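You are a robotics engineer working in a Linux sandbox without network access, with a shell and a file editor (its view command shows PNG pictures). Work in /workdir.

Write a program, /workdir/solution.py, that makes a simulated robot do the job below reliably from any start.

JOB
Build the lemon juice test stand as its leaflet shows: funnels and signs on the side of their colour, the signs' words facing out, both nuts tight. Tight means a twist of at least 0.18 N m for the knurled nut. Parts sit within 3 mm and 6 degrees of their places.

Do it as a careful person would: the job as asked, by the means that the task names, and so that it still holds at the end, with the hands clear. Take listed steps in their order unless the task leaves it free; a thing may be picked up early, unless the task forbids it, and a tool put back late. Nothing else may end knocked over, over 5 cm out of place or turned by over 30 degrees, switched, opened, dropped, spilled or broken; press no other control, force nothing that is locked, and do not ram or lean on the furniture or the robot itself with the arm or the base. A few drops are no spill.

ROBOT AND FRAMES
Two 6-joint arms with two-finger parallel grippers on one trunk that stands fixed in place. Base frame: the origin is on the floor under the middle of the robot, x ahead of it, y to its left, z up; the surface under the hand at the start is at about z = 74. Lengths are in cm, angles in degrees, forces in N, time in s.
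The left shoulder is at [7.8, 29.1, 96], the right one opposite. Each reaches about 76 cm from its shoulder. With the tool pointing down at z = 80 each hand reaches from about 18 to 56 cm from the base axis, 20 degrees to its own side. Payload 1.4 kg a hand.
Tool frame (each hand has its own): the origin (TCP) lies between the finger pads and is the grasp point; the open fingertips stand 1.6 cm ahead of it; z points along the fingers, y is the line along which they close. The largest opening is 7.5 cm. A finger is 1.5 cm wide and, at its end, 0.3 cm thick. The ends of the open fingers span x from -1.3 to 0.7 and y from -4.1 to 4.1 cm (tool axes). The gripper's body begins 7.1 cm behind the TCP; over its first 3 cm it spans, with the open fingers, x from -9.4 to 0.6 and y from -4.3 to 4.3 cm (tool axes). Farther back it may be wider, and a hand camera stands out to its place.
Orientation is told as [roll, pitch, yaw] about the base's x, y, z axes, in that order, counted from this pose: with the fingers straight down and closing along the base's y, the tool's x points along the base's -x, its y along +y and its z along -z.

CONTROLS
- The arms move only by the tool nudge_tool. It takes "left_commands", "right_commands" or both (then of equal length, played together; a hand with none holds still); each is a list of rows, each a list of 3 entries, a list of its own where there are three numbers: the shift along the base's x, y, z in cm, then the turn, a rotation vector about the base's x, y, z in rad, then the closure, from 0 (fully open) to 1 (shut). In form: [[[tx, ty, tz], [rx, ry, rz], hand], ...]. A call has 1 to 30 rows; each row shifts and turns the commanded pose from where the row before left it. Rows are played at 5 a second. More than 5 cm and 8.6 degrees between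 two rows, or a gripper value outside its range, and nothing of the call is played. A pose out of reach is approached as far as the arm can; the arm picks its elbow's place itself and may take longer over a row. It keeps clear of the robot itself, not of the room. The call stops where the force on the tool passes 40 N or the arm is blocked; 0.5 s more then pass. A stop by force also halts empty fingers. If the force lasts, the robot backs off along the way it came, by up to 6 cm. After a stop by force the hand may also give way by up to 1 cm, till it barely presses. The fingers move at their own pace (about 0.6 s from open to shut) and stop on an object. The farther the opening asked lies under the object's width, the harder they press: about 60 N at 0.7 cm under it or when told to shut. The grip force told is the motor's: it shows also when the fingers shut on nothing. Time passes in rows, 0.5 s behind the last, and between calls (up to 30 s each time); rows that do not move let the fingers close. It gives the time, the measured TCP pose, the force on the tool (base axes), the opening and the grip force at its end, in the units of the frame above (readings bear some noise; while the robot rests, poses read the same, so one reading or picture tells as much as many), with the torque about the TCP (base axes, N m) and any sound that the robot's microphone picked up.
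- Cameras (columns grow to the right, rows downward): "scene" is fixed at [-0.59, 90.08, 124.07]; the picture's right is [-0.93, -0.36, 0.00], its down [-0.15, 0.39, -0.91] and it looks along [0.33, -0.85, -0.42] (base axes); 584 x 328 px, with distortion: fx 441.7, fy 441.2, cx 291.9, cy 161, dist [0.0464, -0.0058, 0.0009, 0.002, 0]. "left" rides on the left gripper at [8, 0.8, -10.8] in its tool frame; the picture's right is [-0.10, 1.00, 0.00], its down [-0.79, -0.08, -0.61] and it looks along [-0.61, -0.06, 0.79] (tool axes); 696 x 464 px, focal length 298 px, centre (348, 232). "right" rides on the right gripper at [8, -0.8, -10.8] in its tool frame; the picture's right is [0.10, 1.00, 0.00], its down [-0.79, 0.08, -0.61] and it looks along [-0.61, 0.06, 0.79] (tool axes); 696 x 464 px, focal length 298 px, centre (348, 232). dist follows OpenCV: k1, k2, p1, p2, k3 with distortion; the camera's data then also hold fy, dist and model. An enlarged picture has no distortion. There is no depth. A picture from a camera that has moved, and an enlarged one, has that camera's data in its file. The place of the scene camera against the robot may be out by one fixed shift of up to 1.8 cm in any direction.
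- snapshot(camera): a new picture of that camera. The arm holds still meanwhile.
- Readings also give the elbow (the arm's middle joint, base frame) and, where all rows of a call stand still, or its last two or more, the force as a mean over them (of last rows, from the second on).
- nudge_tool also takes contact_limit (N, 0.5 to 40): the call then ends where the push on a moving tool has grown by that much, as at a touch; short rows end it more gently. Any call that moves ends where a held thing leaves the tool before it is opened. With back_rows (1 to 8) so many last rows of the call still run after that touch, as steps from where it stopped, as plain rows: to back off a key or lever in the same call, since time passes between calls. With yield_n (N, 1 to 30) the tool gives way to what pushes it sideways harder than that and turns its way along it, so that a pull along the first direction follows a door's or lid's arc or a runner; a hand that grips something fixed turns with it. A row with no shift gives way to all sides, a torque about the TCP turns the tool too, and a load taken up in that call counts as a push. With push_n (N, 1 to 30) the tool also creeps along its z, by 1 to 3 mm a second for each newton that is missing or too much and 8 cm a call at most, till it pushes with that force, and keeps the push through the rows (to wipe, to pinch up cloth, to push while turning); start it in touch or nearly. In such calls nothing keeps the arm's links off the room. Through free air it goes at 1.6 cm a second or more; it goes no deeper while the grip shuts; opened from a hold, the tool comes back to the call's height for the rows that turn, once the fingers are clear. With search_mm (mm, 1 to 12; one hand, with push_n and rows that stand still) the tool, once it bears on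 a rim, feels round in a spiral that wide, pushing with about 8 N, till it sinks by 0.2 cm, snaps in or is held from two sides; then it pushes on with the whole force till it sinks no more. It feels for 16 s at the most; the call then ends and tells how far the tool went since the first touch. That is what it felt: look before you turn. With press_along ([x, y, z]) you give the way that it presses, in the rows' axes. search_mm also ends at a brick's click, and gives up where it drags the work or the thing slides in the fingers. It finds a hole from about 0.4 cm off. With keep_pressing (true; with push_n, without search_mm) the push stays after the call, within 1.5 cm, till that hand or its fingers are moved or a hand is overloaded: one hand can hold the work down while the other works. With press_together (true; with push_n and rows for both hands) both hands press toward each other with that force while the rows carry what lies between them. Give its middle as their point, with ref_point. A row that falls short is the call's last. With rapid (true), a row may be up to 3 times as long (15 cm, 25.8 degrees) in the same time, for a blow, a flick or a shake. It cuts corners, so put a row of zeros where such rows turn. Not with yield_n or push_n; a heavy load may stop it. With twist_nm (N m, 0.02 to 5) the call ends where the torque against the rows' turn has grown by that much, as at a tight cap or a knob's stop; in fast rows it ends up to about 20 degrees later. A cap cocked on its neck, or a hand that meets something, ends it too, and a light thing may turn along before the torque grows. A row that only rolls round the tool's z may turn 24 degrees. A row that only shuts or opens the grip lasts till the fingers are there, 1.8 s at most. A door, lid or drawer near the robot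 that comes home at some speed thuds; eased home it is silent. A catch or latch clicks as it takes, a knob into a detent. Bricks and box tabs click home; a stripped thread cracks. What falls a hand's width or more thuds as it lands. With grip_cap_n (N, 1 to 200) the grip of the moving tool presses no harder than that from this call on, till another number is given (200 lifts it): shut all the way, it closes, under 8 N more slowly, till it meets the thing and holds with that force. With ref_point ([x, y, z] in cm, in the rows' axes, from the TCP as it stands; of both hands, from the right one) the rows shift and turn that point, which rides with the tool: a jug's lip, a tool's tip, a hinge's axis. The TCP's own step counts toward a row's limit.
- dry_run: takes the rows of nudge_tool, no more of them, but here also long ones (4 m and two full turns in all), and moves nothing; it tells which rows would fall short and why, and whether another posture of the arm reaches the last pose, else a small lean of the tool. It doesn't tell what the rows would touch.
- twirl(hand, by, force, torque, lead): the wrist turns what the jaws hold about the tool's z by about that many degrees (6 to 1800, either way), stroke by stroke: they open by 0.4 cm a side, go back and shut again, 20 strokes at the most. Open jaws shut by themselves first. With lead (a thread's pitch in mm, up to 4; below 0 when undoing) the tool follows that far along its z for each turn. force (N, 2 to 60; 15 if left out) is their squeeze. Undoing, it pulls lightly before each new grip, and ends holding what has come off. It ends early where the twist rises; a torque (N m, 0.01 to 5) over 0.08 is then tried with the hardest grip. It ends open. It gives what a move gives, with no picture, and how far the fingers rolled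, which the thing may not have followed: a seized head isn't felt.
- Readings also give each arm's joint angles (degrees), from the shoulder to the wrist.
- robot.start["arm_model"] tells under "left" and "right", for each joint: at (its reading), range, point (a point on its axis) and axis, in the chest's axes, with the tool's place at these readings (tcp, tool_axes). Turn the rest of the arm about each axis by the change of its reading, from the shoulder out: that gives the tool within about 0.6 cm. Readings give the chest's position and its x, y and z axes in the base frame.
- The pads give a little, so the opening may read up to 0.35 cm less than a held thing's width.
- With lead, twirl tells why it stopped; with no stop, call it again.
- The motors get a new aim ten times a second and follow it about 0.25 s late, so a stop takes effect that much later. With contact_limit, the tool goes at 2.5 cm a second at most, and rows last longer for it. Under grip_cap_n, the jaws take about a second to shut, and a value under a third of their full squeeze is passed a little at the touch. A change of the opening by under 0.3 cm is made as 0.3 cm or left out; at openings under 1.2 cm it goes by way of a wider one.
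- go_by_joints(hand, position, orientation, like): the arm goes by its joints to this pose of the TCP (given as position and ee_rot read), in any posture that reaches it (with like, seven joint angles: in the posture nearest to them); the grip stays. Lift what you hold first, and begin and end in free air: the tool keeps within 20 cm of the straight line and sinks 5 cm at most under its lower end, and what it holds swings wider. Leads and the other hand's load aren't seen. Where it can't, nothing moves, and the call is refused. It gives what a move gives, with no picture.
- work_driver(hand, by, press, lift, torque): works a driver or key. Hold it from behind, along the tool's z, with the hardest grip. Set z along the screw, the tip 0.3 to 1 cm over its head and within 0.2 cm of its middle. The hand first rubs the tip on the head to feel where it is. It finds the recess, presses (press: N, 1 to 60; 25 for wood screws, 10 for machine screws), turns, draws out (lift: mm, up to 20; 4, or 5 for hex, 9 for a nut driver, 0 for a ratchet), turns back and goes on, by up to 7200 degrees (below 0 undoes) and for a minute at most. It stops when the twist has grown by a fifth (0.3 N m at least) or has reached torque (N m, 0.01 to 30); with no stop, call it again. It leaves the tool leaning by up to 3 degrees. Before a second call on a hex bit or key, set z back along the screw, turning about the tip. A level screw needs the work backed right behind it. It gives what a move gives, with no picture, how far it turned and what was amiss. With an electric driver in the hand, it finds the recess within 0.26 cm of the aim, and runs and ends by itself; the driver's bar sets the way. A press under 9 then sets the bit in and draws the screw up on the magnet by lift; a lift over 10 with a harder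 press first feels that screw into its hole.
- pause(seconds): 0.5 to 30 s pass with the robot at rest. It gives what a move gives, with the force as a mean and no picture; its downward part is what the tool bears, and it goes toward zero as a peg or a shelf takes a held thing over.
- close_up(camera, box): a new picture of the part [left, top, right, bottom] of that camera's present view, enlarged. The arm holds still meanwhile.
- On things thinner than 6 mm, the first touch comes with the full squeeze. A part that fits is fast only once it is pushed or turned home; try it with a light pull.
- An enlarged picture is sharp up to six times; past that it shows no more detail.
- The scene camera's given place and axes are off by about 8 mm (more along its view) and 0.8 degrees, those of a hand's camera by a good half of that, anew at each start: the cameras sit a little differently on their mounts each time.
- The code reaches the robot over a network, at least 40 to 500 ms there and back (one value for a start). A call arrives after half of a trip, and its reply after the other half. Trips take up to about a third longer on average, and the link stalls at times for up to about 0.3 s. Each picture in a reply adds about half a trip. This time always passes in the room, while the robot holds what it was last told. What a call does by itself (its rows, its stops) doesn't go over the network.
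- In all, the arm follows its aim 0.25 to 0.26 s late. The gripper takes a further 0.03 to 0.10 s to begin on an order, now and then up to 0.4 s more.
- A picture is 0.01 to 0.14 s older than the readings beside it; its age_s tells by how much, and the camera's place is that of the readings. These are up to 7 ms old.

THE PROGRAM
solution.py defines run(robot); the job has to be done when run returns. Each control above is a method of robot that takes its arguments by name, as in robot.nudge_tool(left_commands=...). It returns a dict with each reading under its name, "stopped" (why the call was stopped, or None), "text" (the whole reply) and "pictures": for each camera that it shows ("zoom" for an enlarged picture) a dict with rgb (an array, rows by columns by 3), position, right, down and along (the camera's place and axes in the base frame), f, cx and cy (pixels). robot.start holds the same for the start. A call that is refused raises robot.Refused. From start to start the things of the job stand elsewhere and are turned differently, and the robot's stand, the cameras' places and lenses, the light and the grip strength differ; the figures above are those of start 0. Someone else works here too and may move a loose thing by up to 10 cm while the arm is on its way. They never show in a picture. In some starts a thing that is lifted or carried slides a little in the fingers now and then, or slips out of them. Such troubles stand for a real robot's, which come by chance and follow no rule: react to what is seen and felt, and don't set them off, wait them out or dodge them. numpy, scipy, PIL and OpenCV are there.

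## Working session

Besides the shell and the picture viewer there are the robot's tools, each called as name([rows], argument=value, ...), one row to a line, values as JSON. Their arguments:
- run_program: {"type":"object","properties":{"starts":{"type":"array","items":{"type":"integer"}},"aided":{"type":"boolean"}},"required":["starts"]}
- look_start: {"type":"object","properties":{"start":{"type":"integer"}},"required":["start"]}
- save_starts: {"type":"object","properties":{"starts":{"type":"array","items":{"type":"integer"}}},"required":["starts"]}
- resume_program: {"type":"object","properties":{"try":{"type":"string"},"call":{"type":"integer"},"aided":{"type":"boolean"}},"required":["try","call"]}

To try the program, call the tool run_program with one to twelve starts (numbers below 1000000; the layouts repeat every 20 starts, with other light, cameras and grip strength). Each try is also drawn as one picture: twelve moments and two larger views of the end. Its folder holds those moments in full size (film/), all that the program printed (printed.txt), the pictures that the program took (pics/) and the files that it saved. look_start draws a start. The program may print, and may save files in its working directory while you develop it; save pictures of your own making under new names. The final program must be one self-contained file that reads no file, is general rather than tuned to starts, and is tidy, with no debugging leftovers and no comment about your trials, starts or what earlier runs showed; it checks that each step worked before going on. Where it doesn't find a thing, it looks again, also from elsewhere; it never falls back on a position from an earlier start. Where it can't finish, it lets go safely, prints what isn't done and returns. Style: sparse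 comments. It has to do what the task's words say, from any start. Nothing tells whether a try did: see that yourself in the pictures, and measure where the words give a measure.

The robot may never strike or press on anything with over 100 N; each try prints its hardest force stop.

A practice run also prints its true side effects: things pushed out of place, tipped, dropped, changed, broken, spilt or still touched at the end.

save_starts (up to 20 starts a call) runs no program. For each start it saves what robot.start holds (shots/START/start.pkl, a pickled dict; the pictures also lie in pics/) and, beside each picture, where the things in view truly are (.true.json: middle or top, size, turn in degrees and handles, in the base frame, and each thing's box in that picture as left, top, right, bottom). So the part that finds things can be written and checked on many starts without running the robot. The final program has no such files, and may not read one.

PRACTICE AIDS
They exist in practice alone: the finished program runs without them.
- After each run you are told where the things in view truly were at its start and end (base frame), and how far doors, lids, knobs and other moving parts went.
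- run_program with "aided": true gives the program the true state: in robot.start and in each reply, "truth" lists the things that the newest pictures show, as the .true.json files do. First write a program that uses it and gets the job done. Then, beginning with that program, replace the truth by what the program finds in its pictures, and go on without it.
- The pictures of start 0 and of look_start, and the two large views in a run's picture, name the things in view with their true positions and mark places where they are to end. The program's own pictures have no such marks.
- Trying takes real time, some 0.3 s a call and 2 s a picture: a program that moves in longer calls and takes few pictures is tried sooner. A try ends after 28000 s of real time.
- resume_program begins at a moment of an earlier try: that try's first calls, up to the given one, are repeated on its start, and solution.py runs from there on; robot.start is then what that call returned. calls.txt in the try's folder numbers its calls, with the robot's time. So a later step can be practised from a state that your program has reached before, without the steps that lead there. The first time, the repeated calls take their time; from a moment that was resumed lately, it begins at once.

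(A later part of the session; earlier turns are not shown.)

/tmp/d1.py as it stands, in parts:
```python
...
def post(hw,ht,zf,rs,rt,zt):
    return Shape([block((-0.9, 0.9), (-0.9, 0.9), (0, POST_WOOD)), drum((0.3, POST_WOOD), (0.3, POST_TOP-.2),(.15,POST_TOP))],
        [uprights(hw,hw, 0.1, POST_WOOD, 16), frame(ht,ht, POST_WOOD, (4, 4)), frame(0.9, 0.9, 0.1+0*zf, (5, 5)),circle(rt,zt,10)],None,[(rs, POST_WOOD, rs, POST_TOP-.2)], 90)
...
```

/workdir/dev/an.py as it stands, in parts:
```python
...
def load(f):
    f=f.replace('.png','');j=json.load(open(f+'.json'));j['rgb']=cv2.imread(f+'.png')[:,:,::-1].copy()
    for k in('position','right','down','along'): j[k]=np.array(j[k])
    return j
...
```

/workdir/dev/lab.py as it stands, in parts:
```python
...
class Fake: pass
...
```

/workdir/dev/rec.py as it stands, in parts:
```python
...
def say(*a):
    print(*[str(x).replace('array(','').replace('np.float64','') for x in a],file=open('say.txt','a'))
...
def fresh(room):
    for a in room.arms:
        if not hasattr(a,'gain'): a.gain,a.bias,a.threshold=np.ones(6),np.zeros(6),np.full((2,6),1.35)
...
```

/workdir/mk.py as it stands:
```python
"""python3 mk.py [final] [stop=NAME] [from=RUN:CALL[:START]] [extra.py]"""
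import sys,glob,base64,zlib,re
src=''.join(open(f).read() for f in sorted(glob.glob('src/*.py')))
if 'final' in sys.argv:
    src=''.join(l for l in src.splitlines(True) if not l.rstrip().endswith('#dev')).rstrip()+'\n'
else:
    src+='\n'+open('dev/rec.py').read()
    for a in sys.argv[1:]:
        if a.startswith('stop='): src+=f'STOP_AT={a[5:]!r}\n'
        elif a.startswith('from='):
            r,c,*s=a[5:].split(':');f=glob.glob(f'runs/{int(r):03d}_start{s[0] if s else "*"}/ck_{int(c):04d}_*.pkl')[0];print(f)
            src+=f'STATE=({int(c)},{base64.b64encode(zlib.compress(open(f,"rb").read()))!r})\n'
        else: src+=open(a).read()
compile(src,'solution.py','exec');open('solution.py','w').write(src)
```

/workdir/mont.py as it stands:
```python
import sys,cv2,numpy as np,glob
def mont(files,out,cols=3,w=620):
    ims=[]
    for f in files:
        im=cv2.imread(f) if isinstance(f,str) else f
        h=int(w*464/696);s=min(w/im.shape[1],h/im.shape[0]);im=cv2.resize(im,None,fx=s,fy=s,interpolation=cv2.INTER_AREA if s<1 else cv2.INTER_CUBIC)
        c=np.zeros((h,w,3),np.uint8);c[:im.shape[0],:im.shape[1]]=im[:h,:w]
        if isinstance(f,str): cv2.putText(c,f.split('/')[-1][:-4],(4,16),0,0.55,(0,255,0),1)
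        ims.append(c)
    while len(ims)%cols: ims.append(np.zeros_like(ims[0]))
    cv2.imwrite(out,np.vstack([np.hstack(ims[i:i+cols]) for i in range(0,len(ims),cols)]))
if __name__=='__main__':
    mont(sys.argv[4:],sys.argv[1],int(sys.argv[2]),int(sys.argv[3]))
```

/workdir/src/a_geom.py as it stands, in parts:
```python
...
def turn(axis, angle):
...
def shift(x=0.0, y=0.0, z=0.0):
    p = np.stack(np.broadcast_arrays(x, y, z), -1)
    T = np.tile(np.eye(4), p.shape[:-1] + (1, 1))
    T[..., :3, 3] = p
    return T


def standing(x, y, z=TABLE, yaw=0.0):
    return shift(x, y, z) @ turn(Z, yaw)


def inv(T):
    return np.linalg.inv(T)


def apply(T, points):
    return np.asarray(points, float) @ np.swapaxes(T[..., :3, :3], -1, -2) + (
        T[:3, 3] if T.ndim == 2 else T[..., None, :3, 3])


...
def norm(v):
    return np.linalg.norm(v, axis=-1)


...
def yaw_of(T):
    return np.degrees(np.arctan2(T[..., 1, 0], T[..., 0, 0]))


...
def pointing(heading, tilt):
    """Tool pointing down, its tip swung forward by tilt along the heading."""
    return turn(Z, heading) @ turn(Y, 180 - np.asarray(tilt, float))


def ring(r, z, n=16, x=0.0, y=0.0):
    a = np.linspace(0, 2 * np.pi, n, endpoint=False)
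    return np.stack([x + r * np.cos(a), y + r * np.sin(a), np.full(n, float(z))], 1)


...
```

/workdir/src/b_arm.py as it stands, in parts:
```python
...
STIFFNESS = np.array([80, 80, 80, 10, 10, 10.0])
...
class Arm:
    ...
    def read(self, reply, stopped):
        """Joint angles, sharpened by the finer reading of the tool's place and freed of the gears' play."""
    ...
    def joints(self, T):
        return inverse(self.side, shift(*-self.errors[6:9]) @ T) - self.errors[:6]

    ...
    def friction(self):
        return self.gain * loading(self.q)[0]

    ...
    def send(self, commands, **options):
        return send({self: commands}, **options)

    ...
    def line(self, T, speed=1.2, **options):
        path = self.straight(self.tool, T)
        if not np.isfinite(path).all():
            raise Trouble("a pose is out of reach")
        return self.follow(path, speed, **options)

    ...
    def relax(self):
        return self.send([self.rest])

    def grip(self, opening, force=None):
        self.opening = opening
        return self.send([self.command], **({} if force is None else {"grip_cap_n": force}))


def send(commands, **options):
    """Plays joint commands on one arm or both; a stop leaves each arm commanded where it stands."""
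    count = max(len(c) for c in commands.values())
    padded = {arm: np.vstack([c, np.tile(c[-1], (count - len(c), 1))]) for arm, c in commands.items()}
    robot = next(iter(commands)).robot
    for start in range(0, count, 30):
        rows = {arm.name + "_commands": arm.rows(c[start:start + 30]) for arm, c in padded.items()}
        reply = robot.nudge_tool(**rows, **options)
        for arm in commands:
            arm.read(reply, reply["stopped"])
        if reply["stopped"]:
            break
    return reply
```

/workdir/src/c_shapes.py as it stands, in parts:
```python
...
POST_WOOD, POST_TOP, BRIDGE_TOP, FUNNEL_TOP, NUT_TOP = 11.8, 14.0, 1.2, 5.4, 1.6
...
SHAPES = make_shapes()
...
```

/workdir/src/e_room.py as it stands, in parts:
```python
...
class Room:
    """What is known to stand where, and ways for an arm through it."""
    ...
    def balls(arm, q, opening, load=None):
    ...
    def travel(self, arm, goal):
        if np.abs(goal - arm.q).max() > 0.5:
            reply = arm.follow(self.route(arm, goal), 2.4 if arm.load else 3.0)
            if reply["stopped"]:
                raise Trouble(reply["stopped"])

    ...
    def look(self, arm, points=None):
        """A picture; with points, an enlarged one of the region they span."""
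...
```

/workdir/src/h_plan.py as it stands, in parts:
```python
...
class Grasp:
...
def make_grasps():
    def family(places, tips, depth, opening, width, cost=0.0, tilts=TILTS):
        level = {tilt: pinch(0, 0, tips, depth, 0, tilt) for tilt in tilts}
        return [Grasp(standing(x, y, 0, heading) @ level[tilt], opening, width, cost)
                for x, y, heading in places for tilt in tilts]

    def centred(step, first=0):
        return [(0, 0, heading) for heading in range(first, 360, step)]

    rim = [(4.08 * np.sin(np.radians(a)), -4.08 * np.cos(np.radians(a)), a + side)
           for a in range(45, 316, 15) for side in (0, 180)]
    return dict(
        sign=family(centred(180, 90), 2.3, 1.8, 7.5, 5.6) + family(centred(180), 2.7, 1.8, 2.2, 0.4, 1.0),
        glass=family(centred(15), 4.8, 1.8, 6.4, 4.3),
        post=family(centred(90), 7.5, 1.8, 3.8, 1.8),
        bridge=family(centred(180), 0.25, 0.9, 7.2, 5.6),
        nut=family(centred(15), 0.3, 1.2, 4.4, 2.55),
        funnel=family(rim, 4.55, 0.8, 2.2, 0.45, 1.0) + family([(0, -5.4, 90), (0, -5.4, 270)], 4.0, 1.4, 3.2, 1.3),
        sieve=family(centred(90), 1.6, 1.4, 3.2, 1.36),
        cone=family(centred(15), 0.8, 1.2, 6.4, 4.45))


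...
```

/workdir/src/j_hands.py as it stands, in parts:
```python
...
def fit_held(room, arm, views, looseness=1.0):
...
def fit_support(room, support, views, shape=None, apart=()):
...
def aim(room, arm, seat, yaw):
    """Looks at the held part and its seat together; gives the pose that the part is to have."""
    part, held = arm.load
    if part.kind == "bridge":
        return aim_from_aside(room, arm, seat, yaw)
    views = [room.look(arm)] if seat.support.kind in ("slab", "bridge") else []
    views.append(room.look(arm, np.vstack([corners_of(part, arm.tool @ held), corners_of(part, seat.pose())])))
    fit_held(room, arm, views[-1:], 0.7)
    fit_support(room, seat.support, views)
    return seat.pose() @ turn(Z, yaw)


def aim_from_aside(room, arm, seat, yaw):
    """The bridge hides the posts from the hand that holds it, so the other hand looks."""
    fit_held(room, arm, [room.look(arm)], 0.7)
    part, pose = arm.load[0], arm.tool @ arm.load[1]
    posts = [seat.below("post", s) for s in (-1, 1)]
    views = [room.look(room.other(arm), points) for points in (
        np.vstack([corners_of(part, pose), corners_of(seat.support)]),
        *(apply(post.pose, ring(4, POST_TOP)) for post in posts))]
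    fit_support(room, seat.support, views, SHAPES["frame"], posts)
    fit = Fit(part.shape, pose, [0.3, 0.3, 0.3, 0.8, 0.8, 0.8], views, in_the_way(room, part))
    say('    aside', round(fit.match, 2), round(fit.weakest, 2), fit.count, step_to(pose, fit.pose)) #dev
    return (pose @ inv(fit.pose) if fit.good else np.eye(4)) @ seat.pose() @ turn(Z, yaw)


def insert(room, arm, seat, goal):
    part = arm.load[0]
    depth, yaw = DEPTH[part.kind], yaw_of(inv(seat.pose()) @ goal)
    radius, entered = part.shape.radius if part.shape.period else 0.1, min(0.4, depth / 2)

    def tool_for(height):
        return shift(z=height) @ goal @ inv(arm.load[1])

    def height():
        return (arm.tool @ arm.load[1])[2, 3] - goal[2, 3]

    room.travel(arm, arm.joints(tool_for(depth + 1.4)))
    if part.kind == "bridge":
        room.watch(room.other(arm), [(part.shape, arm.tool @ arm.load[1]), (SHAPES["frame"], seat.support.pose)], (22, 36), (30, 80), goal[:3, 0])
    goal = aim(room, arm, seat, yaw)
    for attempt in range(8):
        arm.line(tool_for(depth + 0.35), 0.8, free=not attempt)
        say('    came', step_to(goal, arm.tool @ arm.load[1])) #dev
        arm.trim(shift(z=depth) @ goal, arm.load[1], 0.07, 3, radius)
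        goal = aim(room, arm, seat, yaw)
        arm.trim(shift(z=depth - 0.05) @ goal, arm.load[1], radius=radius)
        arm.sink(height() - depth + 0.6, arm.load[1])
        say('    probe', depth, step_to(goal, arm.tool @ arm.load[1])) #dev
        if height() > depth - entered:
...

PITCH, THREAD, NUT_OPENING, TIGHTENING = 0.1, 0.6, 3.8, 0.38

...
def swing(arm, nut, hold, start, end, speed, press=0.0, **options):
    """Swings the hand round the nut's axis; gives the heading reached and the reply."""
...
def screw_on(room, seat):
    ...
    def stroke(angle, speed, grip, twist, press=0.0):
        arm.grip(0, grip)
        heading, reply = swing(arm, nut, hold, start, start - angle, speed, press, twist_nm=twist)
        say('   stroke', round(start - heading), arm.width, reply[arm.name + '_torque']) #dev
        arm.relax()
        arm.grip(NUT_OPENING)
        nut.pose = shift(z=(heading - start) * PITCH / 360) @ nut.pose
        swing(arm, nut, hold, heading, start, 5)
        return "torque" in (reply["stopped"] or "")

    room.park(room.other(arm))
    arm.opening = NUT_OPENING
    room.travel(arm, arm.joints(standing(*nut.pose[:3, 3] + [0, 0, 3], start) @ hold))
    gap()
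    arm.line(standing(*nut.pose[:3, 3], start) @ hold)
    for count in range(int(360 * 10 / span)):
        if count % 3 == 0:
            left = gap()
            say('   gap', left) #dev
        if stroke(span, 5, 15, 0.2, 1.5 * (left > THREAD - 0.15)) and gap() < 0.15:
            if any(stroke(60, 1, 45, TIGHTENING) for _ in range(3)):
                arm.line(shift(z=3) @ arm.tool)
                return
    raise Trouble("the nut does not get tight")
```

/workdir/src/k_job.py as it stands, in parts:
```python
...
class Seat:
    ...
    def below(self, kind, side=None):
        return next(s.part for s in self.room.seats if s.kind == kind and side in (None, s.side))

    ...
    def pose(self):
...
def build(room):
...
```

```bash
cd /workdir && grep -v TRUE runs/028_start0/say.txt | cut -c1-150 | awk '/CK .* bridge/{f=1} f' | tail -90 | head -78; python3 - <<'E'
import pickle,numpy as np
L=pickle.load(open('/workdir/runs/028_start0/log.pkl','rb'))
for l in L[-3:]:
    print(l[0],{k:(v if not k.endswith('commands') else np.round([np.r_[r[0],np.degrees(r[1]),r[2]] for r in v][-3:],1).tolist()) for k,v in l[1].items()},l[2].get('text',l[2]))
E
```

```text
    see nut 0.86 0.81 83 [-0.19 -0.05  0.05  0.23  0.11  0.  ]
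    result [ -0.29  -0.14  -0.1    0.75  -1.18 149.75]
    base bridge 0.74 0.5 203 [-0.09  0.03  0.02  0.16 -0.36 -0.67]
    see nut 0.85 0.78 83 [-0.    0.15  0.06 -0.12  0.11  0.  ]
    base bridge 0.81 0.71 167 [-0.03  0.07  0.02  0.13  0.3   0.15]
    see nut 0.83 0.74 83 [ 0.    0.07  0.    0.25  0.1  -0.  ]
   gap 0.5848208231308035
   stroke 180 2.37 [0.1, 0.14, 0.13]
   stroke 179 2.37 [0.1, 0.14, 0.11]
   stroke 180 2.37 [-0.01, 0.12, 0.1]
    base bridge 0.81 0.65 153 [ 0.11 -0.05 -0.06 -0.1   0.02 -0.09]
    see nut 0.87 0.82 83 [ 0.05 -0.05 -0.03  0.25  0.15 -0.  ]
   gap 0.4422367310526937
   stroke 180 2.37 [-0.03, 0.07, 0.11]
   stroke 180 2.37 [0.03, 0.08, 0.12]
   stroke 180 2.37 [-0.02, 0.06, 0.11]
    base bridge 0.79 0.57 156 [-0.04 -0.04  0.04 -0.1   0.01  0.03]
    see nut 0.86 0.78 83 [-0.04 -0.01  0.01  0.24  0.19  0.  ]
   gap 0.24945780815293117
   stroke 180 2.37 [-0.03, 0.06, 0.08]
   stroke 180 2.37 [0.04, 0.02, 0.12]
   stroke 180 2.37 [0.0, 0.05, 0.08]
    base bridge 0.8 0.53 158 [ 0.04 -0.01  0.05  0.05 -0.04 -0.23]
    see nut 0.83 0.75 84 [ 0.02 -0.01  0.04  0.24  0.15 -0.  ]
   gap 0.09880425201212117
   stroke 180 2.37 [0.01, 0.04, 0.09]
   stroke 180 2.37 [0.02, 0.07, 0.13]
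   stroke 180 2.37 [-0.06, 0.09, 0.15]
    base bridge 0.8 0.66 156 [-0.12 -0.01 -0.05  0.01 -0.06  0.53]
    see nut 0.85 0.77 77 [ 0.01  0.01 -0.03  0.24  0.15  0.  ]
   gap -0.027330143315603572
   STOP 330 stopped in row 7 (right hand): the torque grew by the amount asked; the commanded pose is now the measured one
   stroke 26 2.38 [0.0, 0.05, -0.09]
    base bridge 0.8 0.59 161 [ 0.04  0.   -0.04 -0.03  0.2  -0.3 ]
    see nut 0.81 0.74 76 [-0.03 -0.01 -0.    0.2   0.15 -0.  ]
   stroke 53 2.34 [-0.05, -0.02, 0.83]
   STOP 343 stopped in row 17 (right hand): the torque grew by the amount asked; the commanded pose is now the measured one
   stroke 11 2.4 [-0.01, 0.01, 0.17]
CK 347 nut1 716.4 361
716.4 348 nut -1 [('left', 0, [46.17, 16.02]))]
    see nut 0.81 0.74 83 [ 0.17  0.01 -0.03  0.08  0.16  0.  ]
    came [-0.72 -0.25 -1.15 -3.58  0.42 -2.26]
     trim 3 [  1.56  -2.37  -3.35 -13.52  -5.6   -8.32]
    sank [  2.92  -2.71  -1.12 -15.71 -10.42  -8.16]
    width 0.0
    held nut 0.0 0.0 0 [ 0.  0.  0.  0. -0. -0.]
    held nut 0.0 0.0 0 [ 0.  0.  0.  0. -0. -0.]
    held nut 0.0 0.0 0 [ 0.  0.  0.  0.  0. -0.]
    held nut 0.0 0.0 0 [ 0.  0.  0.  0.  0. -0.]
    held nut 0.0 0.0 0 [ 0.  0.  0.  0.  0. -0.]
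    held nut 0.0 0.0 0 [ 0.  0.  0.  0.  0. -0.]
    base bridge 0.4 0.26 174 [-1.22  0.45 -0.26 -0.36 -0.65 -0.53]
    came [-14.27   6.33   4.81   2.54  -2.01 -13.25]
   REFUSED 369 row 1 steps farther than a row can; nothing moved
Traceback (most recent call last):
  File "solution.py", line 1826, in run
    if STATE: resumed(loads(zlib.decompress(base64.b64decode(STATE[1])),r))
              ~~~~~~~^^^^^^^^^^^^^^^^^^^^^^^^^^^^^^^^^^^^^^^^^^^^^^^^^^^^^^
  File "solution.py", line 1846, in resumed
    build(room)
    ~~~~~^^^^^^
  File "solution.py", line 1751, in build
    fill(room, seat)
    ~~~~^^^^^^^^^^^^
  File "solution.py", line 1731, in fill
    insert(room, arm, seat, goal)
    ~~~~~~^^^^^^^^^^^^^^^^^^^^^^^
  File "solution.py", line 1581, in insert
    arm.trim(shift(z=depth) @ goal, arm.load[1], 0.07, 3, radius)
    ~~~~~~~~^^^^^^^^^^^^^^^^^^^^^^^^^^^^^^^^^^^^^^^^^^^^^^^^^^^^^
  File "solution.py", line 358, in trim
    self.relax()
    ~~~~~~~~~~^^
  File "solution.py", line 389, in relax
    return self.send([self.rest])
           ~~~~~~~~~^^^^^^^^^^^^^
  File "solution.py", line 277, in send
    return send({self: commands}, **options)
nudge_tool {'left_commands': [[0.0, -0.1, -0.8, 0.2, 1.3, 0.3, 1.0], [-0.0, -0.0, -0.8, 0.2, 1.2, 0.3, 1.0], [-0.0, -0.0, -0.8, 0.2, 1.2, 0.2, 1.0]]} time_s: 761.5
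left_position: [30.83, 19.24, 99.11]
left_ee_rot: [7.7, 8.4, 58.3]
left_contact_force: [3.2, 0.6, 0.6]
left_torque: [0.02, -0.09, -0.06]
left_grip_width: 0.0
left_finger_force: 0.0
left_joint angles: [11.5, 10.9, 0.0, 92.5, 86.7, 84.9, 68.8]
left_elbow: [12.81, 28.61, 121.89]
left hand out of reach, approached as far as the arm can: row 14 (row 14: joint 4 at its end (1 is at the shoulder); short by 0.5 cm and 1.0 degrees)
right_position: [27.46, -36.97, 104.99]
right_ee_rot: [2.1, -7.6, -3.3]
right_contact_force: [2.2, -1.1, -0.2]
right_torque: [-0.04, 0.01, 0.02]
right_grip_width: 3.81
right_finger_force: 0.1
right_joint angles: [-18.1, -5.0, 0.0, 92.4, 85.7, 86.0, -14.7]
right_elbow: [5.7, -29.89, 122.31]
left joints allow a turn about the tool's z of: [60.0, -40.0]
chest position: [0.0, -0.01, 95.98]
chest axes: [[1.0, 0.0, 0.0], [0.0, 1.0, 0.0], [0.0, 0.0, 1.0]]
nudge_tool {'left_commands': [[0.2, -0.1, -0.1, -0.1, -0.2, 0.1, 1.0], [0.1, -0.0, -0.0, -0.1, -0.1, 0.0, 1.0], [0.0, -0.0, -0.0, -0.0, -0.0, 0.0, 1.0]]} time_s: 765.0
left_position: [32.57, 18.5, 95.5]
left_ee_rot: [10.0, 9.0, 60.4]
left_contact_force: [-6.3, 2.2, -0.5]
left_torque: [0.09, 0.04, -0.04]
left_grip_width: 0.0
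left_finger_force: 0.1
left_joint angles: [12.0, 17.0, 0.0, 93.6, 81.7, 84.6, 71.1]
left_elbow: [15.51, 28.01, 121.18]
right_position: [27.45, -36.97, 104.99]
right_ee_rot: [2.1, -7.6, -3.4]
right_contact_force: [2.2, -1.3, 0.7]
right_torque: [-0.05, -0.04, 0.04]
right_grip_width: 3.81
right_finger_force: 0.0
right_joint angles: [-18.1, -5.0, 0.0, 92.4, 85.7, 86.0, -14.7]
right_elbow: [5.7, -29.89, 122.31]
left joints allow a turn about the tool's z of: [200.0, -40.0]
chest position: [0.0, -0.01, 95.98]
chest axes: [[1.0, 0.0, 0.0], [0.0, 1.0, 0.0], [0.0, 0.0, 1.0]]
nudge_tool {'left_commands': [[-17.5, 8.0, 5.3, 6.3, 2.2, -13.7, 1.0]]} {'refused': 'row 1 steps farther than a row can; nothing moved'}
```

```bash
cd /workdir && python3 - <<'E'
import pickle,numpy as np
L=pickle.load(open('/workdir/runs/028_start0/log.pkl','rb'))
for i in range(348,358):
    l=L[i];r=l[2]
    print(i,l[0],len(l[1].get('left_commands',[])),r.get('left_position'),r.get('left_joint angles'),[t for t in r.get('text','').split('\n') if ':' in t and not t.startswith(('left_','right_','chest','time'))][:2])
E
```

```text
348 nudge_tool 0 [29.23, 37.65, 106.43] [-15.1, -2.8, 0.0, 87.0, 85.9, 91.0, -14.2] ["right joints allow a turn about the tool's z of: [150.0, -100.0]"]
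349 nudge_tool 0 [29.23, 37.65, 106.43] [-15.1, -2.8, 0.0, 87.0, 85.9, 91.0, -14.2] ["right joints allow a turn about the tool's z of: [130.0, -110.0]"]
350 nudge_tool 26 [36.54, 23.26, 81.22] [14.1, 25.9, 0.0, 112.4, 38.5, 93.3, 0.4] ["left joints allow a turn about the tool's z of: [120.0, -120.0]"]
351 close_up 0 None None []
352 nudge_tool 11 [36.05, 23.31, 77.06] [14.2, 31.3, 0.0, 115.7, 30.4, 93.1, 0.3] ["left joints allow a turn about the tool's z of: [120.0, -120.0]"]
353 nudge_tool 1 [37.02, 23.37, 77.92] [14.4, 31.2, 0.0, 113.3, 32.3, 94.9, 1.8] ["left joints allow a turn about the tool's z of: [120.0, -120.0]"]
354 nudge_tool 3 [35.81, 23.99, 78.43] [14.4, 31.3, 0.0, 112.6, 36.7, 96.3, 3.2] ["left joints allow a turn about the tool's z of: [130.0, -120.0]"]
355 nudge_tool 3 [35.14, 24.43, 78.59] [14.5, 31.3, 0.0, 112.6, 38.5, 97.9, 5.0] ["left joints allow a turn about the tool's z of: [130.0, -110.0]"]
356 nudge_tool 3 [34.4, 25.02, 78.93] [14.4, 31.3, 0.0, 112.5, 40.9, 99.4, 6.4] ["left joints allow a turn about the tool's z of: [130.0, -110.0]"]
357 nudge_tool 3 [33.75, 25.5, 79.15] [14.4, 31.3, 0.0, 112.4, 42.8, 100.7, 7.7] ["left joints allow a turn about the tool's z of: [130.0, -110.0]"]
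```

```bash
cd /workdir && python3 - <<'E'
import pickle,numpy as np
L=pickle.load(open('/workdir/runs/028_start0/log.pkl','rb'))
last=None
for i in range(200,351):
    l=L[i];r=l[2]
    if 'left_position' in r and (r['left_position'],r['left_contact_force'][0]>99)!=last or r.get('stopped'):
        print(i,l[0],len(l[1].get('left_commands',[])),r.get('left_position'),r.get('left_joint angles'),r['left_contact_force'],r['stopped']);last=(r['left_position'],False)
E
```

```text
201 nudge_tool 1 [44.5, 2.95, 91.2] [38.5, 48.8, 0.0, 50.1, 76.4, 86.1, -63.3] [6.5, -4.4, 1.7] None
202 nudge_tool 3 [44.89, 3.01, 90.9] [38.3, 48.7, 0.0, 51.0, 75.0, 86.5, -62.9] [5.8, -4.9, 0.9] None
203 nudge_tool 3 [44.89, 3.03, 90.85] [38.2, 48.7, 0.0, 51.1, 75.0, 86.5, -62.9] [1.5, -2.7, -1.2] None
204 nudge_tool 3 [44.82, 2.98, 90.84] [38.3, 48.7, 0.0, 51.2, 74.9, 86.4, -62.8] [-2.0, 1.6, -2.8] None
205 nudge_tool 3 [44.85, 2.97, 90.88] [38.3, 48.7, 0.0, 51.1, 74.9, 86.6, -62.8] [-0.2, -0.3, -1.9] None
206 nudge_tool 3 [44.95, 2.97, 90.97] [38.3, 48.6, 0.0, 51.0, 74.9, 86.7, -62.9] [-5.7, 3.2, -3.7] None
207 nudge_tool 3 [44.99, 2.89, 91.23] [38.3, 48.6, 0.0, 50.4, 75.1, 86.7, -62.9] [-5.6, 3.8, -4.0] None
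208 nudge_tool 3 [44.94, 2.97, 91.31] [38.3, 48.7, 0.0, 50.1, 75.6, 86.7, -62.9] [1.9, -1.3, -0.6] None
209 nudge_tool 5 [44.83, 2.99, 90.82] [38.4, 48.9, 0.0, 50.7, 75.2, 86.6, -62.9] [-3.1, 2.2, -0.3] None
210 nudge_tool 8 [44.61, 3.22, 90.21] [38.4, 49.1, 0.0, 51.9, 74.8, 86.7, -62.7] [1.4, -0.8, 1.6] None
211 nudge_tool 8 [44.97, 3.0, 89.45] [38.3, 48.1, 0.0, 55.4, 70.6, 86.8, -62.5] [7.7, -6.4, 1.5] None
212 nudge_tool 8 [44.9, 3.18, 88.95] [38.3, 48.2, 0.0, 56.4, 70.0, 87.3, -62.1] [-1.0, 1.4, 3.1] None
217 nudge_tool 1 [44.99, 3.21, 89.17] [38.3, 48.0, 0.0, 56.2, 70.0, 87.4, -61.6] [4.6, -3.4, -0.2] None
218 nudge_tool 1 [45.03, 3.25, 89.2] [38.3, 48.0, 0.0, 56.2, 69.9, 87.6, -61.1] [5.6, -3.8, 0.0] None
219 nudge_tool 10 [45.96, 3.8, 93.97] [37.2, 47.3, 0.0, 46.6, 77.6, 88.2, -60.5] [-7.7, 7.5, -3.5] None
221 nudge_tool 26 [29.22, 37.5, 106.15] [-14.2, -1.8, 0.0, 86.8, 86.6, 92.0, -13.3] [5.0, 0.3, 2.7] None
222 nudge_tool 0 [29.17, 37.52, 106.13] [-14.3, -1.8, 0.0, 86.9, 86.6, 92.0, -13.2] [5.5, 0.4, 2.8] None
224 nudge_tool 0 [29.14, 37.54, 106.13] [-14.3, -1.9, 0.0, 86.9, 86.6, 92.0, -13.2] [3.1, 1.1, 2.5] None
225 nudge_tool 0 [29.13, 37.54, 106.13] [-14.4, -1.9, 0.0, 86.9, 86.6, 92.0, -13.2] [2.8, 0.1, 1.6] None
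226 nudge_tool 0 [29.12, 37.55, 106.13] [-14.4, -1.9, 0.0, 86.9, 86.6, 92.0, -13.2] [3.7, 0.5, 2.1] None
227 nudge_tool 0 [29.1, 37.56, 106.12] [-14.4, -1.9, 0.0, 87.0, 86.6, 92.0, -13.2] [3.4, 0.2, 1.8] None
229 nudge_tool 0 [29.05, 37.58, 106.09] [-14.4, -1.9, 0.0, 87.0, 86.6, 92.0, -13.2] [2.9, 0.4, 1.5] None
231 nudge_tool 0 [29.0, 37.6, 106.08] [-14.5, -2.0, 0.0, 87.1, 86.7, 92.0, -13.2] [3.4, -0.1, 2.7] None
234 nudge_tool 0 [28.97, 37.61, 106.09] [-14.5, -2.0, 0.0, 87.1, 86.7, 92.1, -13.2] [2.8, -0.8, 2.2] None
235 nudge_tool 0 [28.96, 37.61, 106.09] [-14.5, -2.0, 0.0, 87.1, 86.7, 92.1, -13.2] [2.8, 0.8, 1.8] None
236 nudge_tool 0 [28.95, 37.62, 106.09] [-14.6, -2.0, 0.0, 87.1, 86.7, 92.1, -13.2] [2.6, 0.4, 1.2] None
239 nudge_tool 0 [28.94, 37.62, 106.09] [-14.6, -2.0, 0.0, 87.2, 86.7, 92.1, -13.1] [2.9, 0.1, 1.4] None
240 nudge_tool 0 [28.93, 37.62, 106.09] [-14.6, -2.0, 0.0, 87.2, 86.7, 92.1, -13.1] [3.1, -0.1, 1.6] None
241 nudge_tool 0 [28.92, 37.63, 106.09] [-14.6, -2.0, 0.0, 87.2, 86.7, 92.1, -13.1] [3.6, 1.2, 1.1] None
243 nudge_tool 0 [28.91, 37.64, 106.09] [-14.6, -2.1, 0.0, 87.2, 86.7, 92.1, -13.1] [3.4, 0.0, 1.6] None
244 nudge_tool 0 [28.9, 37.65, 106.09] [-14.6, -2.1, 0.0, 87.2, 86.7, 92.1, -13.1] [2.6, 0.9, 2.2] None
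245 nudge_tool 0 [28.89, 37.65, 106.09] [-14.6, -2.1, 0.0, 87.2, 86.7, 92.1, -13.1] [3.5, 1.3, 1.0] None
246 nudge_tool 0 [28.88, 37.65, 106.09] [-14.6, -2.1, 0.0, 87.2, 86.7, 92.1, -13.1] [2.3, 0.3, 1.3] None
247 nudge_tool 0 [28.87, 37.66, 106.09] [-14.6, -2.1, 0.0, 87.2, 86.7, 92.1, -13.1] [2.4, 0.8, 1.2] None
250 nudge_tool 0 [28.86, 37.66, 106.09] [-14.7, -2.1, 0.0, 87.3, 86.8, 92.1, -13.1] [1.9, -0.4, 1.8] None
251 nudge_tool 0 [28.89, 37.64, 106.1] [-14.7, -2.1, 0.0, 87.3, 86.8, 92.1, -13.1] [2.1, 0.1, 0.6] None
252 nudge_tool 0 [28.88, 37.65, 106.1] [-14.7, -2.1, 0.0, 87.3, 86.8, 92.1, -13.1] [2.3, 0.1, 1.4] None
254 nudge_tool 5 [29.27, 37.63, 106.5] [-14.7, -2.1, 0.0, 86.2, 86.6, 91.6, -13.4] [4.1, 0.0, 3.9] None
255 nudge_tool 0 [29.27, 37.62, 106.49] [-14.7, -2.1, 0.0, 86.3, 86.5, 91.5, -13.4] [3.4, -0.7, 3.4] None
258 nudge_tool 0 [29.25, 37.64, 106.47] [-14.7, -2.2, 0.0, 86.3, 86.5, 91.5, -13.4] [4.2, -0.7, 3.7] None
261 nudge_tool 0 [29.23, 37.66, 106.46] [-14.7, -2.2, 0.0, 86.4, 86.5, 91.5, -13.8] [3.3, -0.5, 2.7] None
262 nudge_tool 0 [29.2, 37.65, 106.41] [-14.8, -2.2, 0.0, 86.5, 86.5, 91.4, -13.8] [3.9, 1.1, 2.7] None
263 nudge_tool 0 [29.2, 37.65, 106.4] [-14.8, -2.3, 0.0, 86.6, 86.4, 91.4, -13.8] [3.4, 0.0, 2.2] None
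265 nudge_tool 0 [29.19, 37.65, 106.38] [-14.9, -2.3, 0.0, 86.6, 86.4, 91.4, -13.8] [2.5, -0.3, 1.6] None
266 nudge_tool 0 [29.18, 37.65, 106.37] [-14.9, -2.3, 0.0, 86.7, 86.4, 91.4, -13.8] [1.7, -0.3, 1.7] None
267 nudge_tool 0 [29.17, 37.66, 106.37] [-14.9, -2.3, 0.0, 86.7, 86.4, 91.4, -13.8] [1.7, -1.1, 0.6] None
270 nudge_tool 0 [29.17, 37.66, 106.36] [-14.9, -2.4, 0.0, 86.7, 86.3, 91.3, -13.9] [2.0, 0.3, 1.5] None
272 nudge_tool 0 [29.16, 37.66, 106.36] [-14.9, -2.4, 0.0, 86.8, 86.3, 91.3, -13.9] [2.3, 0.2, 1.0] None
280 nudge_tool 0 [29.16, 37.66, 106.37] [-15.0, -2.5, 0.0, 86.8, 86.2, 91.3, -13.9] [0.5, -0.5, 0.4] None
284 nudge_tool 0 [29.17, 37.65, 106.37] [-15.0, -2.5, 0.0, 86.9, 86.2, 91.2, -14.0] [0.6, -0.2, 0.7] None
285 nudge_tool 0 [29.17, 37.66, 106.37] [-15.0, -2.5, 0.0, 86.9, 86.2, 91.2, -14.0] [0.9, 0.5, 0.8] None
286 nudge_tool 0 [29.17, 37.65, 106.37] [-15.0, -2.5, 0.0, 86.9, 86.2, 91.2, -14.0] [1.2, -0.2, 0.5] None
289 nudge_tool 0 [29.17, 37.65, 106.38] [-15.0, -2.6, 0.0, 86.9, 86.1, 91.1, -14.0] [0.7, 0.1, 1.4] None
292 nudge_tool 0 [29.18, 37.65, 106.38] [-15.0, -2.6, 0.0, 86.9, 86.1, 91.1, -14.0] [1.3, 0.2, 0.2] None
296 nudge_tool 0 [29.18, 37.65, 106.39] [-15.0, -2.6, 0.0, 86.9, 86.1, 91.1, -14.0] [1.1, -0.9, 0.0] None
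299 nudge_tool 0 [29.19, 37.65, 106.39] [-15.0, -2.6, 0.0, 86.9, 86.1, 91.1, -14.0] [0.2, 0.1, 0.7] None
301 nudge_tool 0 [29.19, 37.64, 106.39] [-15.0, -2.7, 0.0, 86.9, 86.1, 91.1, -14.1] [0.3, -0.4, 0.5] None
302 nudge_tool 0 [29.19, 37.64, 106.4] [-15.0, -2.7, 0.0, 86.9, 86.1, 91.1, -14.1] [0.5, 0.0, -0.4] None
304 nudge_tool 0 [29.2, 37.64, 106.4] [-15.0, -2.7, 0.0, 86.9, 86.0, 91.0, -14.1] [0.2, -0.2, 0.3] None
309 nudge_tool 0 [29.21, 37.64, 106.41] [-15.0, -2.7, 0.0, 86.9, 86.0, 91.0, -14.1] [-0.2, -0.3, 0.5] None
315 nudge_tool 0 [29.22, 37.64, 106.41] [-15.0, -2.7, 0.0, 86.9, 86.0, 91.0, -14.1] [0.4, -0.6, 0.2] None
316 nudge_tool 0 [29.22, 37.63, 106.41] [-15.0, -2.7, 0.0, 86.9, 86.0, 91.0, -14.1] [0.2, 0.1, 1.2] None
318 nudge_tool 0 [29.23, 37.63, 106.42] [-15.0, -2.7, 0.0, 86.9, 85.9, 91.0, -14.1] [0.6, 0.9, 0.8] None
323 nudge_tool 0 [29.24, 37.63, 106.42] [-15.1, -2.8, 0.0, 86.9, 85.9, 90.9, -14.2] [0.0, -0.3, 0.8] None
326 nudge_tool 0 [29.24, 37.63, 106.43] [-15.1, -2.8, 0.0, 86.9, 85.9, 90.9, -14.2] [0.4, -0.6, 0.2] None
330 nudge_tool 0 [29.24, 37.64, 106.43] [-15.0, -2.8, 0.0, 87.0, 85.9, 91.0, -14.2] [0.7, 0.1, 0.2] stopped in row 7 (right hand): the torque grew by the amount asked; the commanded pose is now the measured one
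343 nudge_tool 0 [29.24, 37.64, 106.43] [-15.0, -2.8, 0.0, 87.0, 85.9, 91.0, -14.2] [0.4, -0.6, 0.4] stopped in row 17 (right hand): the torque grew by the amount asked; the commanded pose is now the measured one
344 nudge_tool 0 [29.23, 37.65, 106.43] [-15.1, -2.8, 0.0, 87.0, 85.9, 91.0, -14.2] [0.8, -0.3, -0.6] None
350 nudge_tool 26 [36.54, 23.26, 81.22] [14.1, 25.9, 0.0, 112.4, 38.5, 93.3, 0.4] [-5.7, 0.5, 0.7] None
```

```bash
cd /workdir && cat > /tmp/r1.py <<'E'
import pickle,numpy as np,glob,sys
for d in sorted(glob.glob('/workdir/runs/0*')):
    try: L=pickle.load(open(d+'/log.pkl','rb'))
    except Exception: continue
    if int(d.split('/')[-1][:3])<int(sys.argv[1]): continue
    for i,l in enumerate(L):
        if not l or len(l)<3 or not isinstance(l[2],dict): continue
        for t in l[2].get('text','').split('\n'):
            if t and not t.startswith(('left_','right_','chest','time','left joints allow','right joints allow','stopped in row')) and l[0]=='nudge_tool': print(d[-11:],i,t[:230])
E
python3 /tmp/r1.py 18 | head -40
```

```text
/028_start0 192 the left forearm leant on something, up to 7 N
/028_start0 202 the left forearm leant on something, up to 4 N
/028_start0 210 left hand out of reach, approached as far as the arm can: row 3 (row 3: the arm would meet the other arm; short by 0.6 cm and 1.0 degrees)
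/028_start0 210 the left forearm leant on something, up to 5 N
/028_start0 211 the left forearm leant on something, up to 5 N
/028_start0 212 left hand out of reach, approached as far as the arm can: row 7 (row 7: the arm would meet the other arm; short by 0.7 cm and 2.0 degrees)
/028_start0 358 the left forearm leant on something, up to 7 N
/028_start0 359 the left forearm leant on something, up to 8 N
/028_start0 361 the left forearm leant on something, up to 7 N
/028_start0 363 left hand out of reach, approached as far as the arm can: row 28 (row 28: joint 4 at its end (1 is at the shoulder); short by 0.8 cm and 3.0 degrees)
/028_start0 364 left hand out of reach, approached as far as the arm can: row 1 (row 1: joint 4 at its end (1 is at the shoulder); short by 0.5 cm and 2.0 degrees)
/028_start0 367 left hand out of reach, approached as far as the arm can: row 14 (row 14: joint 4 at its end (1 is at the shoulder); short by 0.5 cm and 1.0 degrees)
```

```bash
cd /workdir && cat > /tmp/r2.py <<'E'
exec(open('/workdir/dev/lab.py').read())
L=pickle.load(open('/workdir/runs/028_start0/log.pkl','rb'))
for i in (190,191,192,201,202,210,211,212,357,358,359,360,361,362):
    r=L[i][2]
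    if 'left_position' not in r: print(i,L[i][0]);continue
    f=Fake();f.start=r;room=Room(f);a,b=room.arms
    ca,ra=room.balls(a,a.q[None],a.width);cb,rb=room.balls(b,b.q[None],b.width)
    D=norm(ca[0][:,None]-cb[0])-ra[:,None]-rb;k=np.unravel_index(D.argmin(),D.shape)
    print(i,[n for n in L[i][1] if 'comm' in n],a.q.round(),b.q.round(),'gap',D.min().round(1),k,len(ra),ca[0][k[0]],cb[0][k[1]],r['left_contact_force'],r['left_torque'],'leant' in r['text'])
print(L[358][2]['text'])
E
python3 /tmp/r2.py; ls runs/028_start0/film
```

```text
190 close_up
191 ['left_commands'] [-37.  46.  54.  73.   6.  63.] [ 61.   1. 111.  35.  38.  40.] gap 4.1 (np.int64(87), np.int64(52)) 91 [ 32.87   9.69 115.04] [ 28.82   2.6  109.45] [-6.8, 5.3, -2.8] [-0.05, -0.08, 0.0] False
192 ['left_commands'] [-39.  49.  50.  76.   2.  62.] [ 61.   1. 112.  35.  38.  40.] gap 3.1 (np.int64(87), np.int64(52)) 91 [ 32.87   8.52 114.56] [ 28.82   2.55 109.39] [-6.0, 7.0, -2.9] [-0.12, -0.02, -0.06] True
201 ['left_commands'] [-38.  49.  50.  76.   4.  63.] [ 61.   1. 112.  35.  38.  40.] gap 3.2 (np.int64(87), np.int64(52)) 91 [ 32.94   8.58 114.48] [ 28.78   2.56 109.29] [6.5, -4.4, 1.7] [0.1, 0.03, 0.0] False
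202 ['left_commands'] [-38.  49.  51.  75.   3.  63.] [ 61.   1. 112.  35.  38.  40.] gap 3.2 (np.int64(87), np.int64(52)) 91 [ 33.01   8.69 114.34] [ 28.8    2.54 109.22] [5.8, -4.9, 0.9] [0.05, -0.07, 0.04] True
210 ['left_commands'] [-38.  49.  52.  75.   3.  63.] [ 61.   1. 112.  35.  38.  40.] gap 3.1 (np.int64(87), np.int64(52)) 91 [ 33.08   8.57 113.92] [ 28.75   2.49 109.03] [1.4, -0.8, 1.6] [0.09, 0.04, -0.08] True
211 ['left_commands'] [-38.  48.  55.  71.   3.  62.] [ 61.   1. 112.  35.  38.  40.] gap 3.1 (np.int64(87), np.int64(52)) 91 [ 32.88   8.77 113.71] [ 28.78   2.46 108.97] [7.7, -6.4, 1.5] [0.14, 0.06, -0.07] True
212 ['left_commands'] [-38.  48.  56.  70.   3.  62.] [ 61.   1. 112.  35.  38.  40.] gap 2.9 (np.int64(87), np.int64(52)) 91 [ 32.89   8.73 113.43] [ 28.76   2.49 108.96] [-1.0, 1.4, 3.1] [-0.09, 0.04, -0.18] False
357 ['left_commands'] [-14.  31. 112.  43. -11.  -8.] [-18.  -5.  92.  86.  -4. -15.] gap 49.8 (np.int64(85), np.int64(85)) 91 [ 21.23  26.1  118.56] [  5.79 -29.93 122.31] [-3.3, 1.3, 0.2] [-0.15, -0.04, -0.04] False
358 ['left_commands'] [-15.  37. 112.  43. -11.  -8.] [-18.  -5.  92.  86.  -4. -15.] gap 50.0 (np.int64(85), np.int64(85)) 91 [ 23.38  25.48 117.03] [  5.79 -29.93 122.31] [-4.5, 1.4, 5.1] [-0.12, -0.11, -0.04] True
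359 ['left_commands'] [-15.  38. 111.  43. -11.  -9.] [-18.  -5.  92.  86.  -4. -15.] gap 50.0 (np.int64(85), np.int64(85)) 91 [ 23.5   25.44 116.93] [  5.76 -29.92 122.3 ] [-1.9, 0.8, 4.4] [-0.11, -0.05, 0.0] True
360 close_up
361 ['left_commands'] [-15.  34. 106.  52. -13. -11.] [-18.  -5.  92.  86.  -4. -15.] gap 49.8 (np.int64(85), np.int64(85)) 91 [ 22.36  25.71 117.79] [  5.76 -29.92 122.3 ] [1.0, 1.0, -2.2] [-0.12, -0.08, -0.05] True
362 close_up
time_s: 743.9
left_position: [32.23, 25.87, 76.7]
left_ee_rot: [12.8, 10.4, -6.3]
left_contact_force: [-4.5, 1.4, 5.1]
left_torque: [-0.12, -0.11, -0.04]
left_grip_width: 4.35
left_finger_force: 0.1
left_joint angles: [14.6, 37.2, 0.0, 111.9, 43.1, 101.1, 8.3]
left_elbow: [23.4, 25.49, 117.0]
right_position: [27.55, -36.97, 105.02]
right_ee_rot: [2.0, -7.7, -3.1]
right_contact_force: [4.1, -2.0, 2.5]
right_torque: [-0.07, -0.01, 0.1]
right_grip_width: 3.81
right_finger_force: 0.0
right_joint angles: [-18.0, -4.8, 0.0, 92.2, 85.7, 86.1, -14.7]
right_elbow: [5.81, -29.89, 122.33]
left joints allow a turn about the tool's z of: [130.0, -110.0]
the left forearm leant on something, up to 7 N
chest position: [-0.01, -0.01, 95.98]
chest axes: [[1.0, 0.0, 0.0001], [0.0, 1.0, 0.0], [-0.0001, 0.0, 1.0]]
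00_121s.png
01_146s.png
02_171s.png
03_202s.png
04_238s.png
05_282s.png
06_350s.png
07_413s.png
08_488s.png
09_573s.png
10_673s.png
11_765s.png
```

View /workdir/runs/028_start0/film.png

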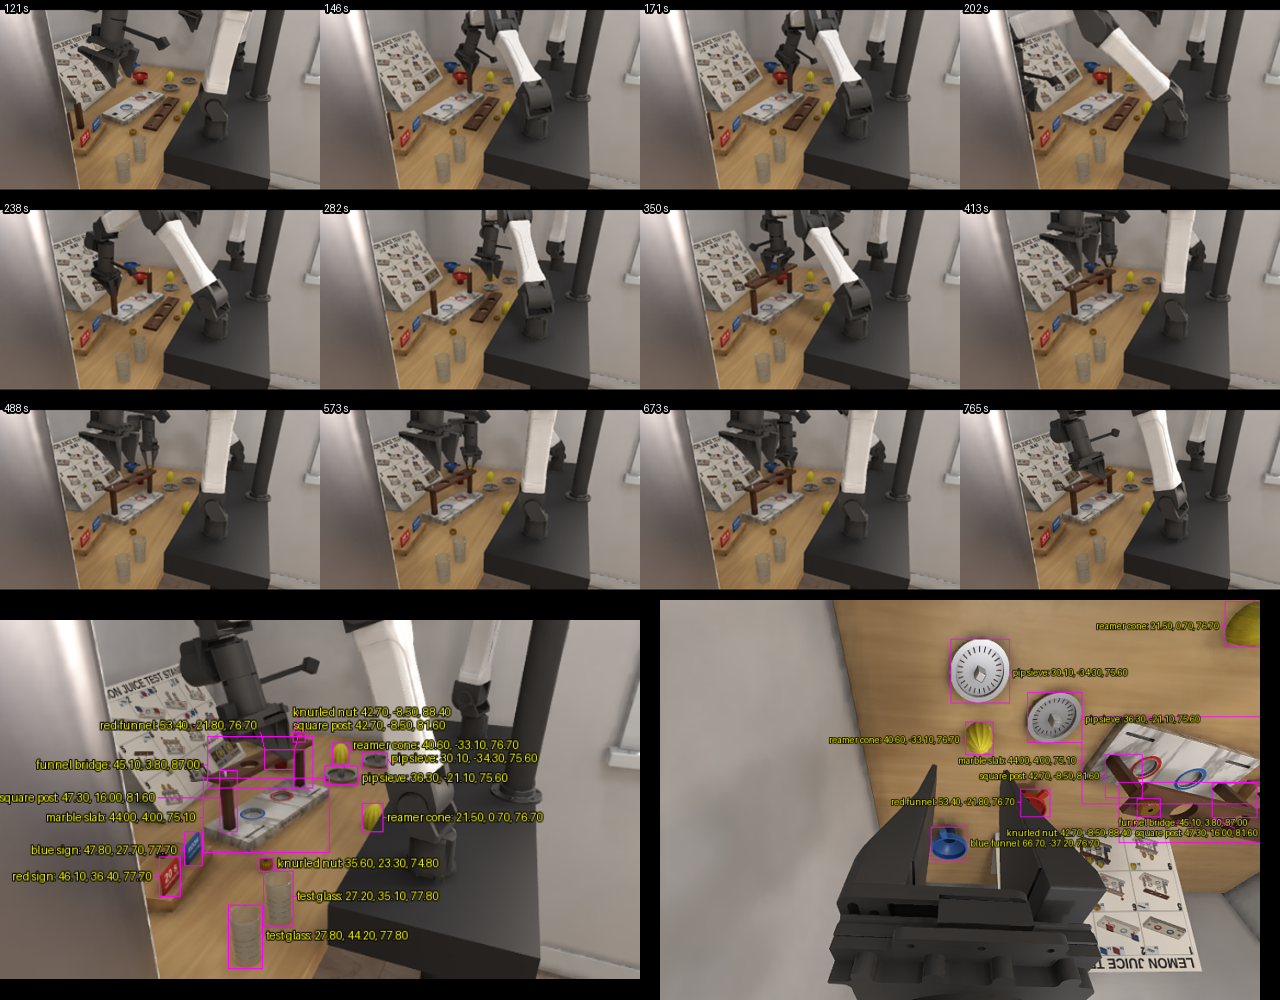

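```bash
cd /workdir && python3 - <<'E'
p='/workdir/src/b_arm.py';s=open(p).read()
s=s.replace('''        for arm in commands:
            arm.read(reply, reply["stopped"])
        if reply["stopped"]:
            break
    return reply
''','''        for arm in commands:
            arm.read(reply, reply["stopped"])
        if reply["stopped"]:
            break
        if "out of reach" in reply["text"] and "contact_limit" not in options:
            say('   REACH', [t for t in reply['text'].split('\\n') if 'out of reach' in t]) #dev
            for arm in commands:
                arm.reset()
            break
    return reply
''')
s=s.replace('''    def grip(self, opening, force=None):''','''    def reset(self):
        """Makes the commanded pose known again after the robot has changed it: any stop does that."""
        for way in (-1, 1, -1, 1):
            if self.send(self.command + np.outer(np.arange(1, 7), [0, 0, way / 2, 0, 0, 0]), contact_limit=0.5)["stopped"]:
                return

    def twist(self, rate):
        """The torque (N m) that the arm exerts along a motion with these joint rates, less its friction."""
        strain = self.command - self.q - self.sag - np.sign(rate) * self.friction
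        return np.radians(strain) * STIFFNESS @ rate

    def grip(self, opening, force=None):''')
open(p,'w').write(s)

p='/workdir/src/j_hands.py';s=open(p).read()
s=s.replace('''        return "torque" in (reply["stopped"] or "")
''','''        return "torque" in (reply["stopped"] or "")

    def tighten():
        arm.grip(0, 45)
        heading, tight = start, False
        while not tight and heading > start - span + 8:
            swing(arm, nut, hold, heading, heading - 7, 1.5)
            heading -= 7
            before, after = arm.joints(standing(*nut.pose[:3, 3], heading + np.array([1, -1])) @ hold)
            torque = arm.twist((after - before) / 2)
            say('   tighten', start - heading, round(torque, 2), arm.width, room.robot.last[arm.name + '_torque']) #dev
            tight = torque > TIGHTENING
        arm.relax()
        arm.grip(NUT_OPENING)
        return tight
''')
s=s.replace('''            if any(stroke(60, 1, 45, TIGHTENING) for _ in range(3)):
                arm.line(shift(z=3) @ arm.tool)
                return
''','''            if tighten():
                arm.line(shift(z=3) @ arm.tool)
                return
            swing(arm, nut, hold, yaw_of(arm.tool @ inv(hold)), start, 5)
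''')
s=s.replace("3.8, 0.38","3.8, 0.35")
s=s.replace('''    if part.kind == "bridge":
        return aim_from_aside(room, arm, seat, yaw)
''','''    if part.kind == "bridge":
        posts = [seat.below("post", s) for s in (-1, 1)]
        views = [room.look(arm)] + [room.look(arm, apply(post.pose, ring(3, POST_TOP))) for post in posts]
        fit_held(room, arm, views, 0.7)
        fit_support(room, seat.support, views, SHAPES["frame"], posts)
        return seat.pose() @ turn(Z, yaw)
''')
a=s.index("def aim_from_aside");b=s.index("def insert")
s=s[:a]+s[b:]
a=s.index('    if part.kind == "bridge":\n        room.watch');b=s.index("    goal = aim(room, arm, seat, yaw)\n    for attempt")
s=s[:a]+s[b:]
open(p,'w').write(s)
p='/workdir/src/h_plan.py';s=open(p).read()
s=s.replace("bridge=family(centred(180), 0.25, 0.9, 7.2, 5.6),","bridge=family(centred(180, 90), 0.3, 0.9, 7.5, 6.9, tilts=(21, 28, 35, 42, 49)),")
open(p,'w').write(s)
E
cat > dev/n2.py <<'E'
def resumed(room):
    fresh(room)
    for p in room.parts: p.shape=SHAPES[p.kind]
    L,R=room.arms
    room.travel(L,L.joints(shift(30,30,104)@pointing(0,20)))
    say('left force',room.robot.last['left_contact_force'],L.command-L.q)
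    R.reset();say(room.robot.last['text']);R.relax();say('left force',room.robot.last['left_contact_force'])
    room.seats=[s for s in room.seats if s.kind not in('sign','glass','cone','nut')]
    build(room)
E
python3 mk.py from=19:49 dev/n2.py
```

```text
runs/019_start0/ck_0049_survey.pkl
```

resume_program(try="019_start0", call=49, aided=true)

```text
start 0: the program ran to its end; ended at 204 s after 56 calls; force stops 0; side effects: jt post1 is still touched; picture: runs/029_start0/film.png
truly, at the start (base frame, cm): marble slab middle [44.0, 4.0, 75.1], turned -101.0 degrees; funnel bridge middle [30.9, 4.5, 74.6], turned -90.0 degrees; square post middle [52.0, 36.6, 81.4], turned -79.0 degrees; test glass middle [27.8, 44.2, 77.8], turned -43.0 degrees; blue sign middle [47.8, 27.7, 77.7], turned -79.0 degrees; blue funnel middle [66.7, -37.2, 76.7], turned -74.0 degrees; pip sieve middle [36.3, -21.1, 75.6], turned 177.0 degrees; reamer cone middle [21.5, 0.7, 76.7], turned 163.0 degrees; square post middle [53.3, 29.5, 81.4], turned -79.0 degrees; test glass middle [27.2, 35.1, 77.8], turned 159.0 degrees; red sign middle [46.1, 36.3, 77.7], turned -79.0 degrees; red funnel middle [53.4, -21.8, 76.7], turned -118.0 degrees; pip sieve middle [30.1, -34.3, 75.6], turned -23.0 degrees; reamer cone middle [40.6, -33.1, 76.7], turned -130.0 degrees; knurled nut middle [35.6, 23.3, 74.8], turned -103.0 degrees; knurled nut middle [23.8, 7.9, 74.8], turned 1.0 degrees
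truly, at the end (base frame, cm): marble slab middle [44.0, 4.0, 75.1], turned -101.0 degrees; funnel bridge middle [30.9, 4.5, 74.6], turned -90.0 degrees; square post middle [51.9, 36.6, 81.4], turned -80.0 degrees; test glass middle [27.8, 44.2, 77.8], turned -43.0 degrees; blue sign middle [47.6, 27.7, 77.7], turned -80.0 degrees; blue funnel middle [66.7, -37.2, 76.7], turned -74.0 degrees; pip sieve middle [36.3, -21.1, 75.6], turned 177.0 degrees; reamer cone middle [21.5, 0.7, 76.7], turned 163.0 degrees; square post middle [38.8, -9.4, 83.3], turned -105.0 degrees; test glass middle [27.2, 35.1, 77.8], turned 159.0 degrees; red sign middle [46.1, 36.3, 77.7], turned -80.0 degrees; red funnel middle [53.4, -21.8, 76.7], turned -118.0 degrees; pip sieve middle [30.1, -34.3, 75.6], turned -23.0 degrees; reamer cone middle [40.6, -33.1, 76.7], turned -130.0 degrees; knurled nut middle [35.6, 23.3, 74.8], turned -103.0 degrees; knurled nut middle [23.8, 7.9, 74.8], turned 1.0 degrees
nk
    return self.send(commands)
           ~~~~~~~~~^^^^^^^^^^
  File "solution.py", line 277, in send
    return send({self: commands}, **options)
  File "solution.py", line 414, in send
    reply = robot.nudge_tool(**rows, **options)
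  File "solution.py", line 1798, in f
    try: r=getattr(s._r,name)(**kw)
           ~~~~~~~~~~~~~~~~~~^^^^^^
           ~~~~~~~~~~~~^^
Refused: row 1 steps farther than a row can; nothing moved
```

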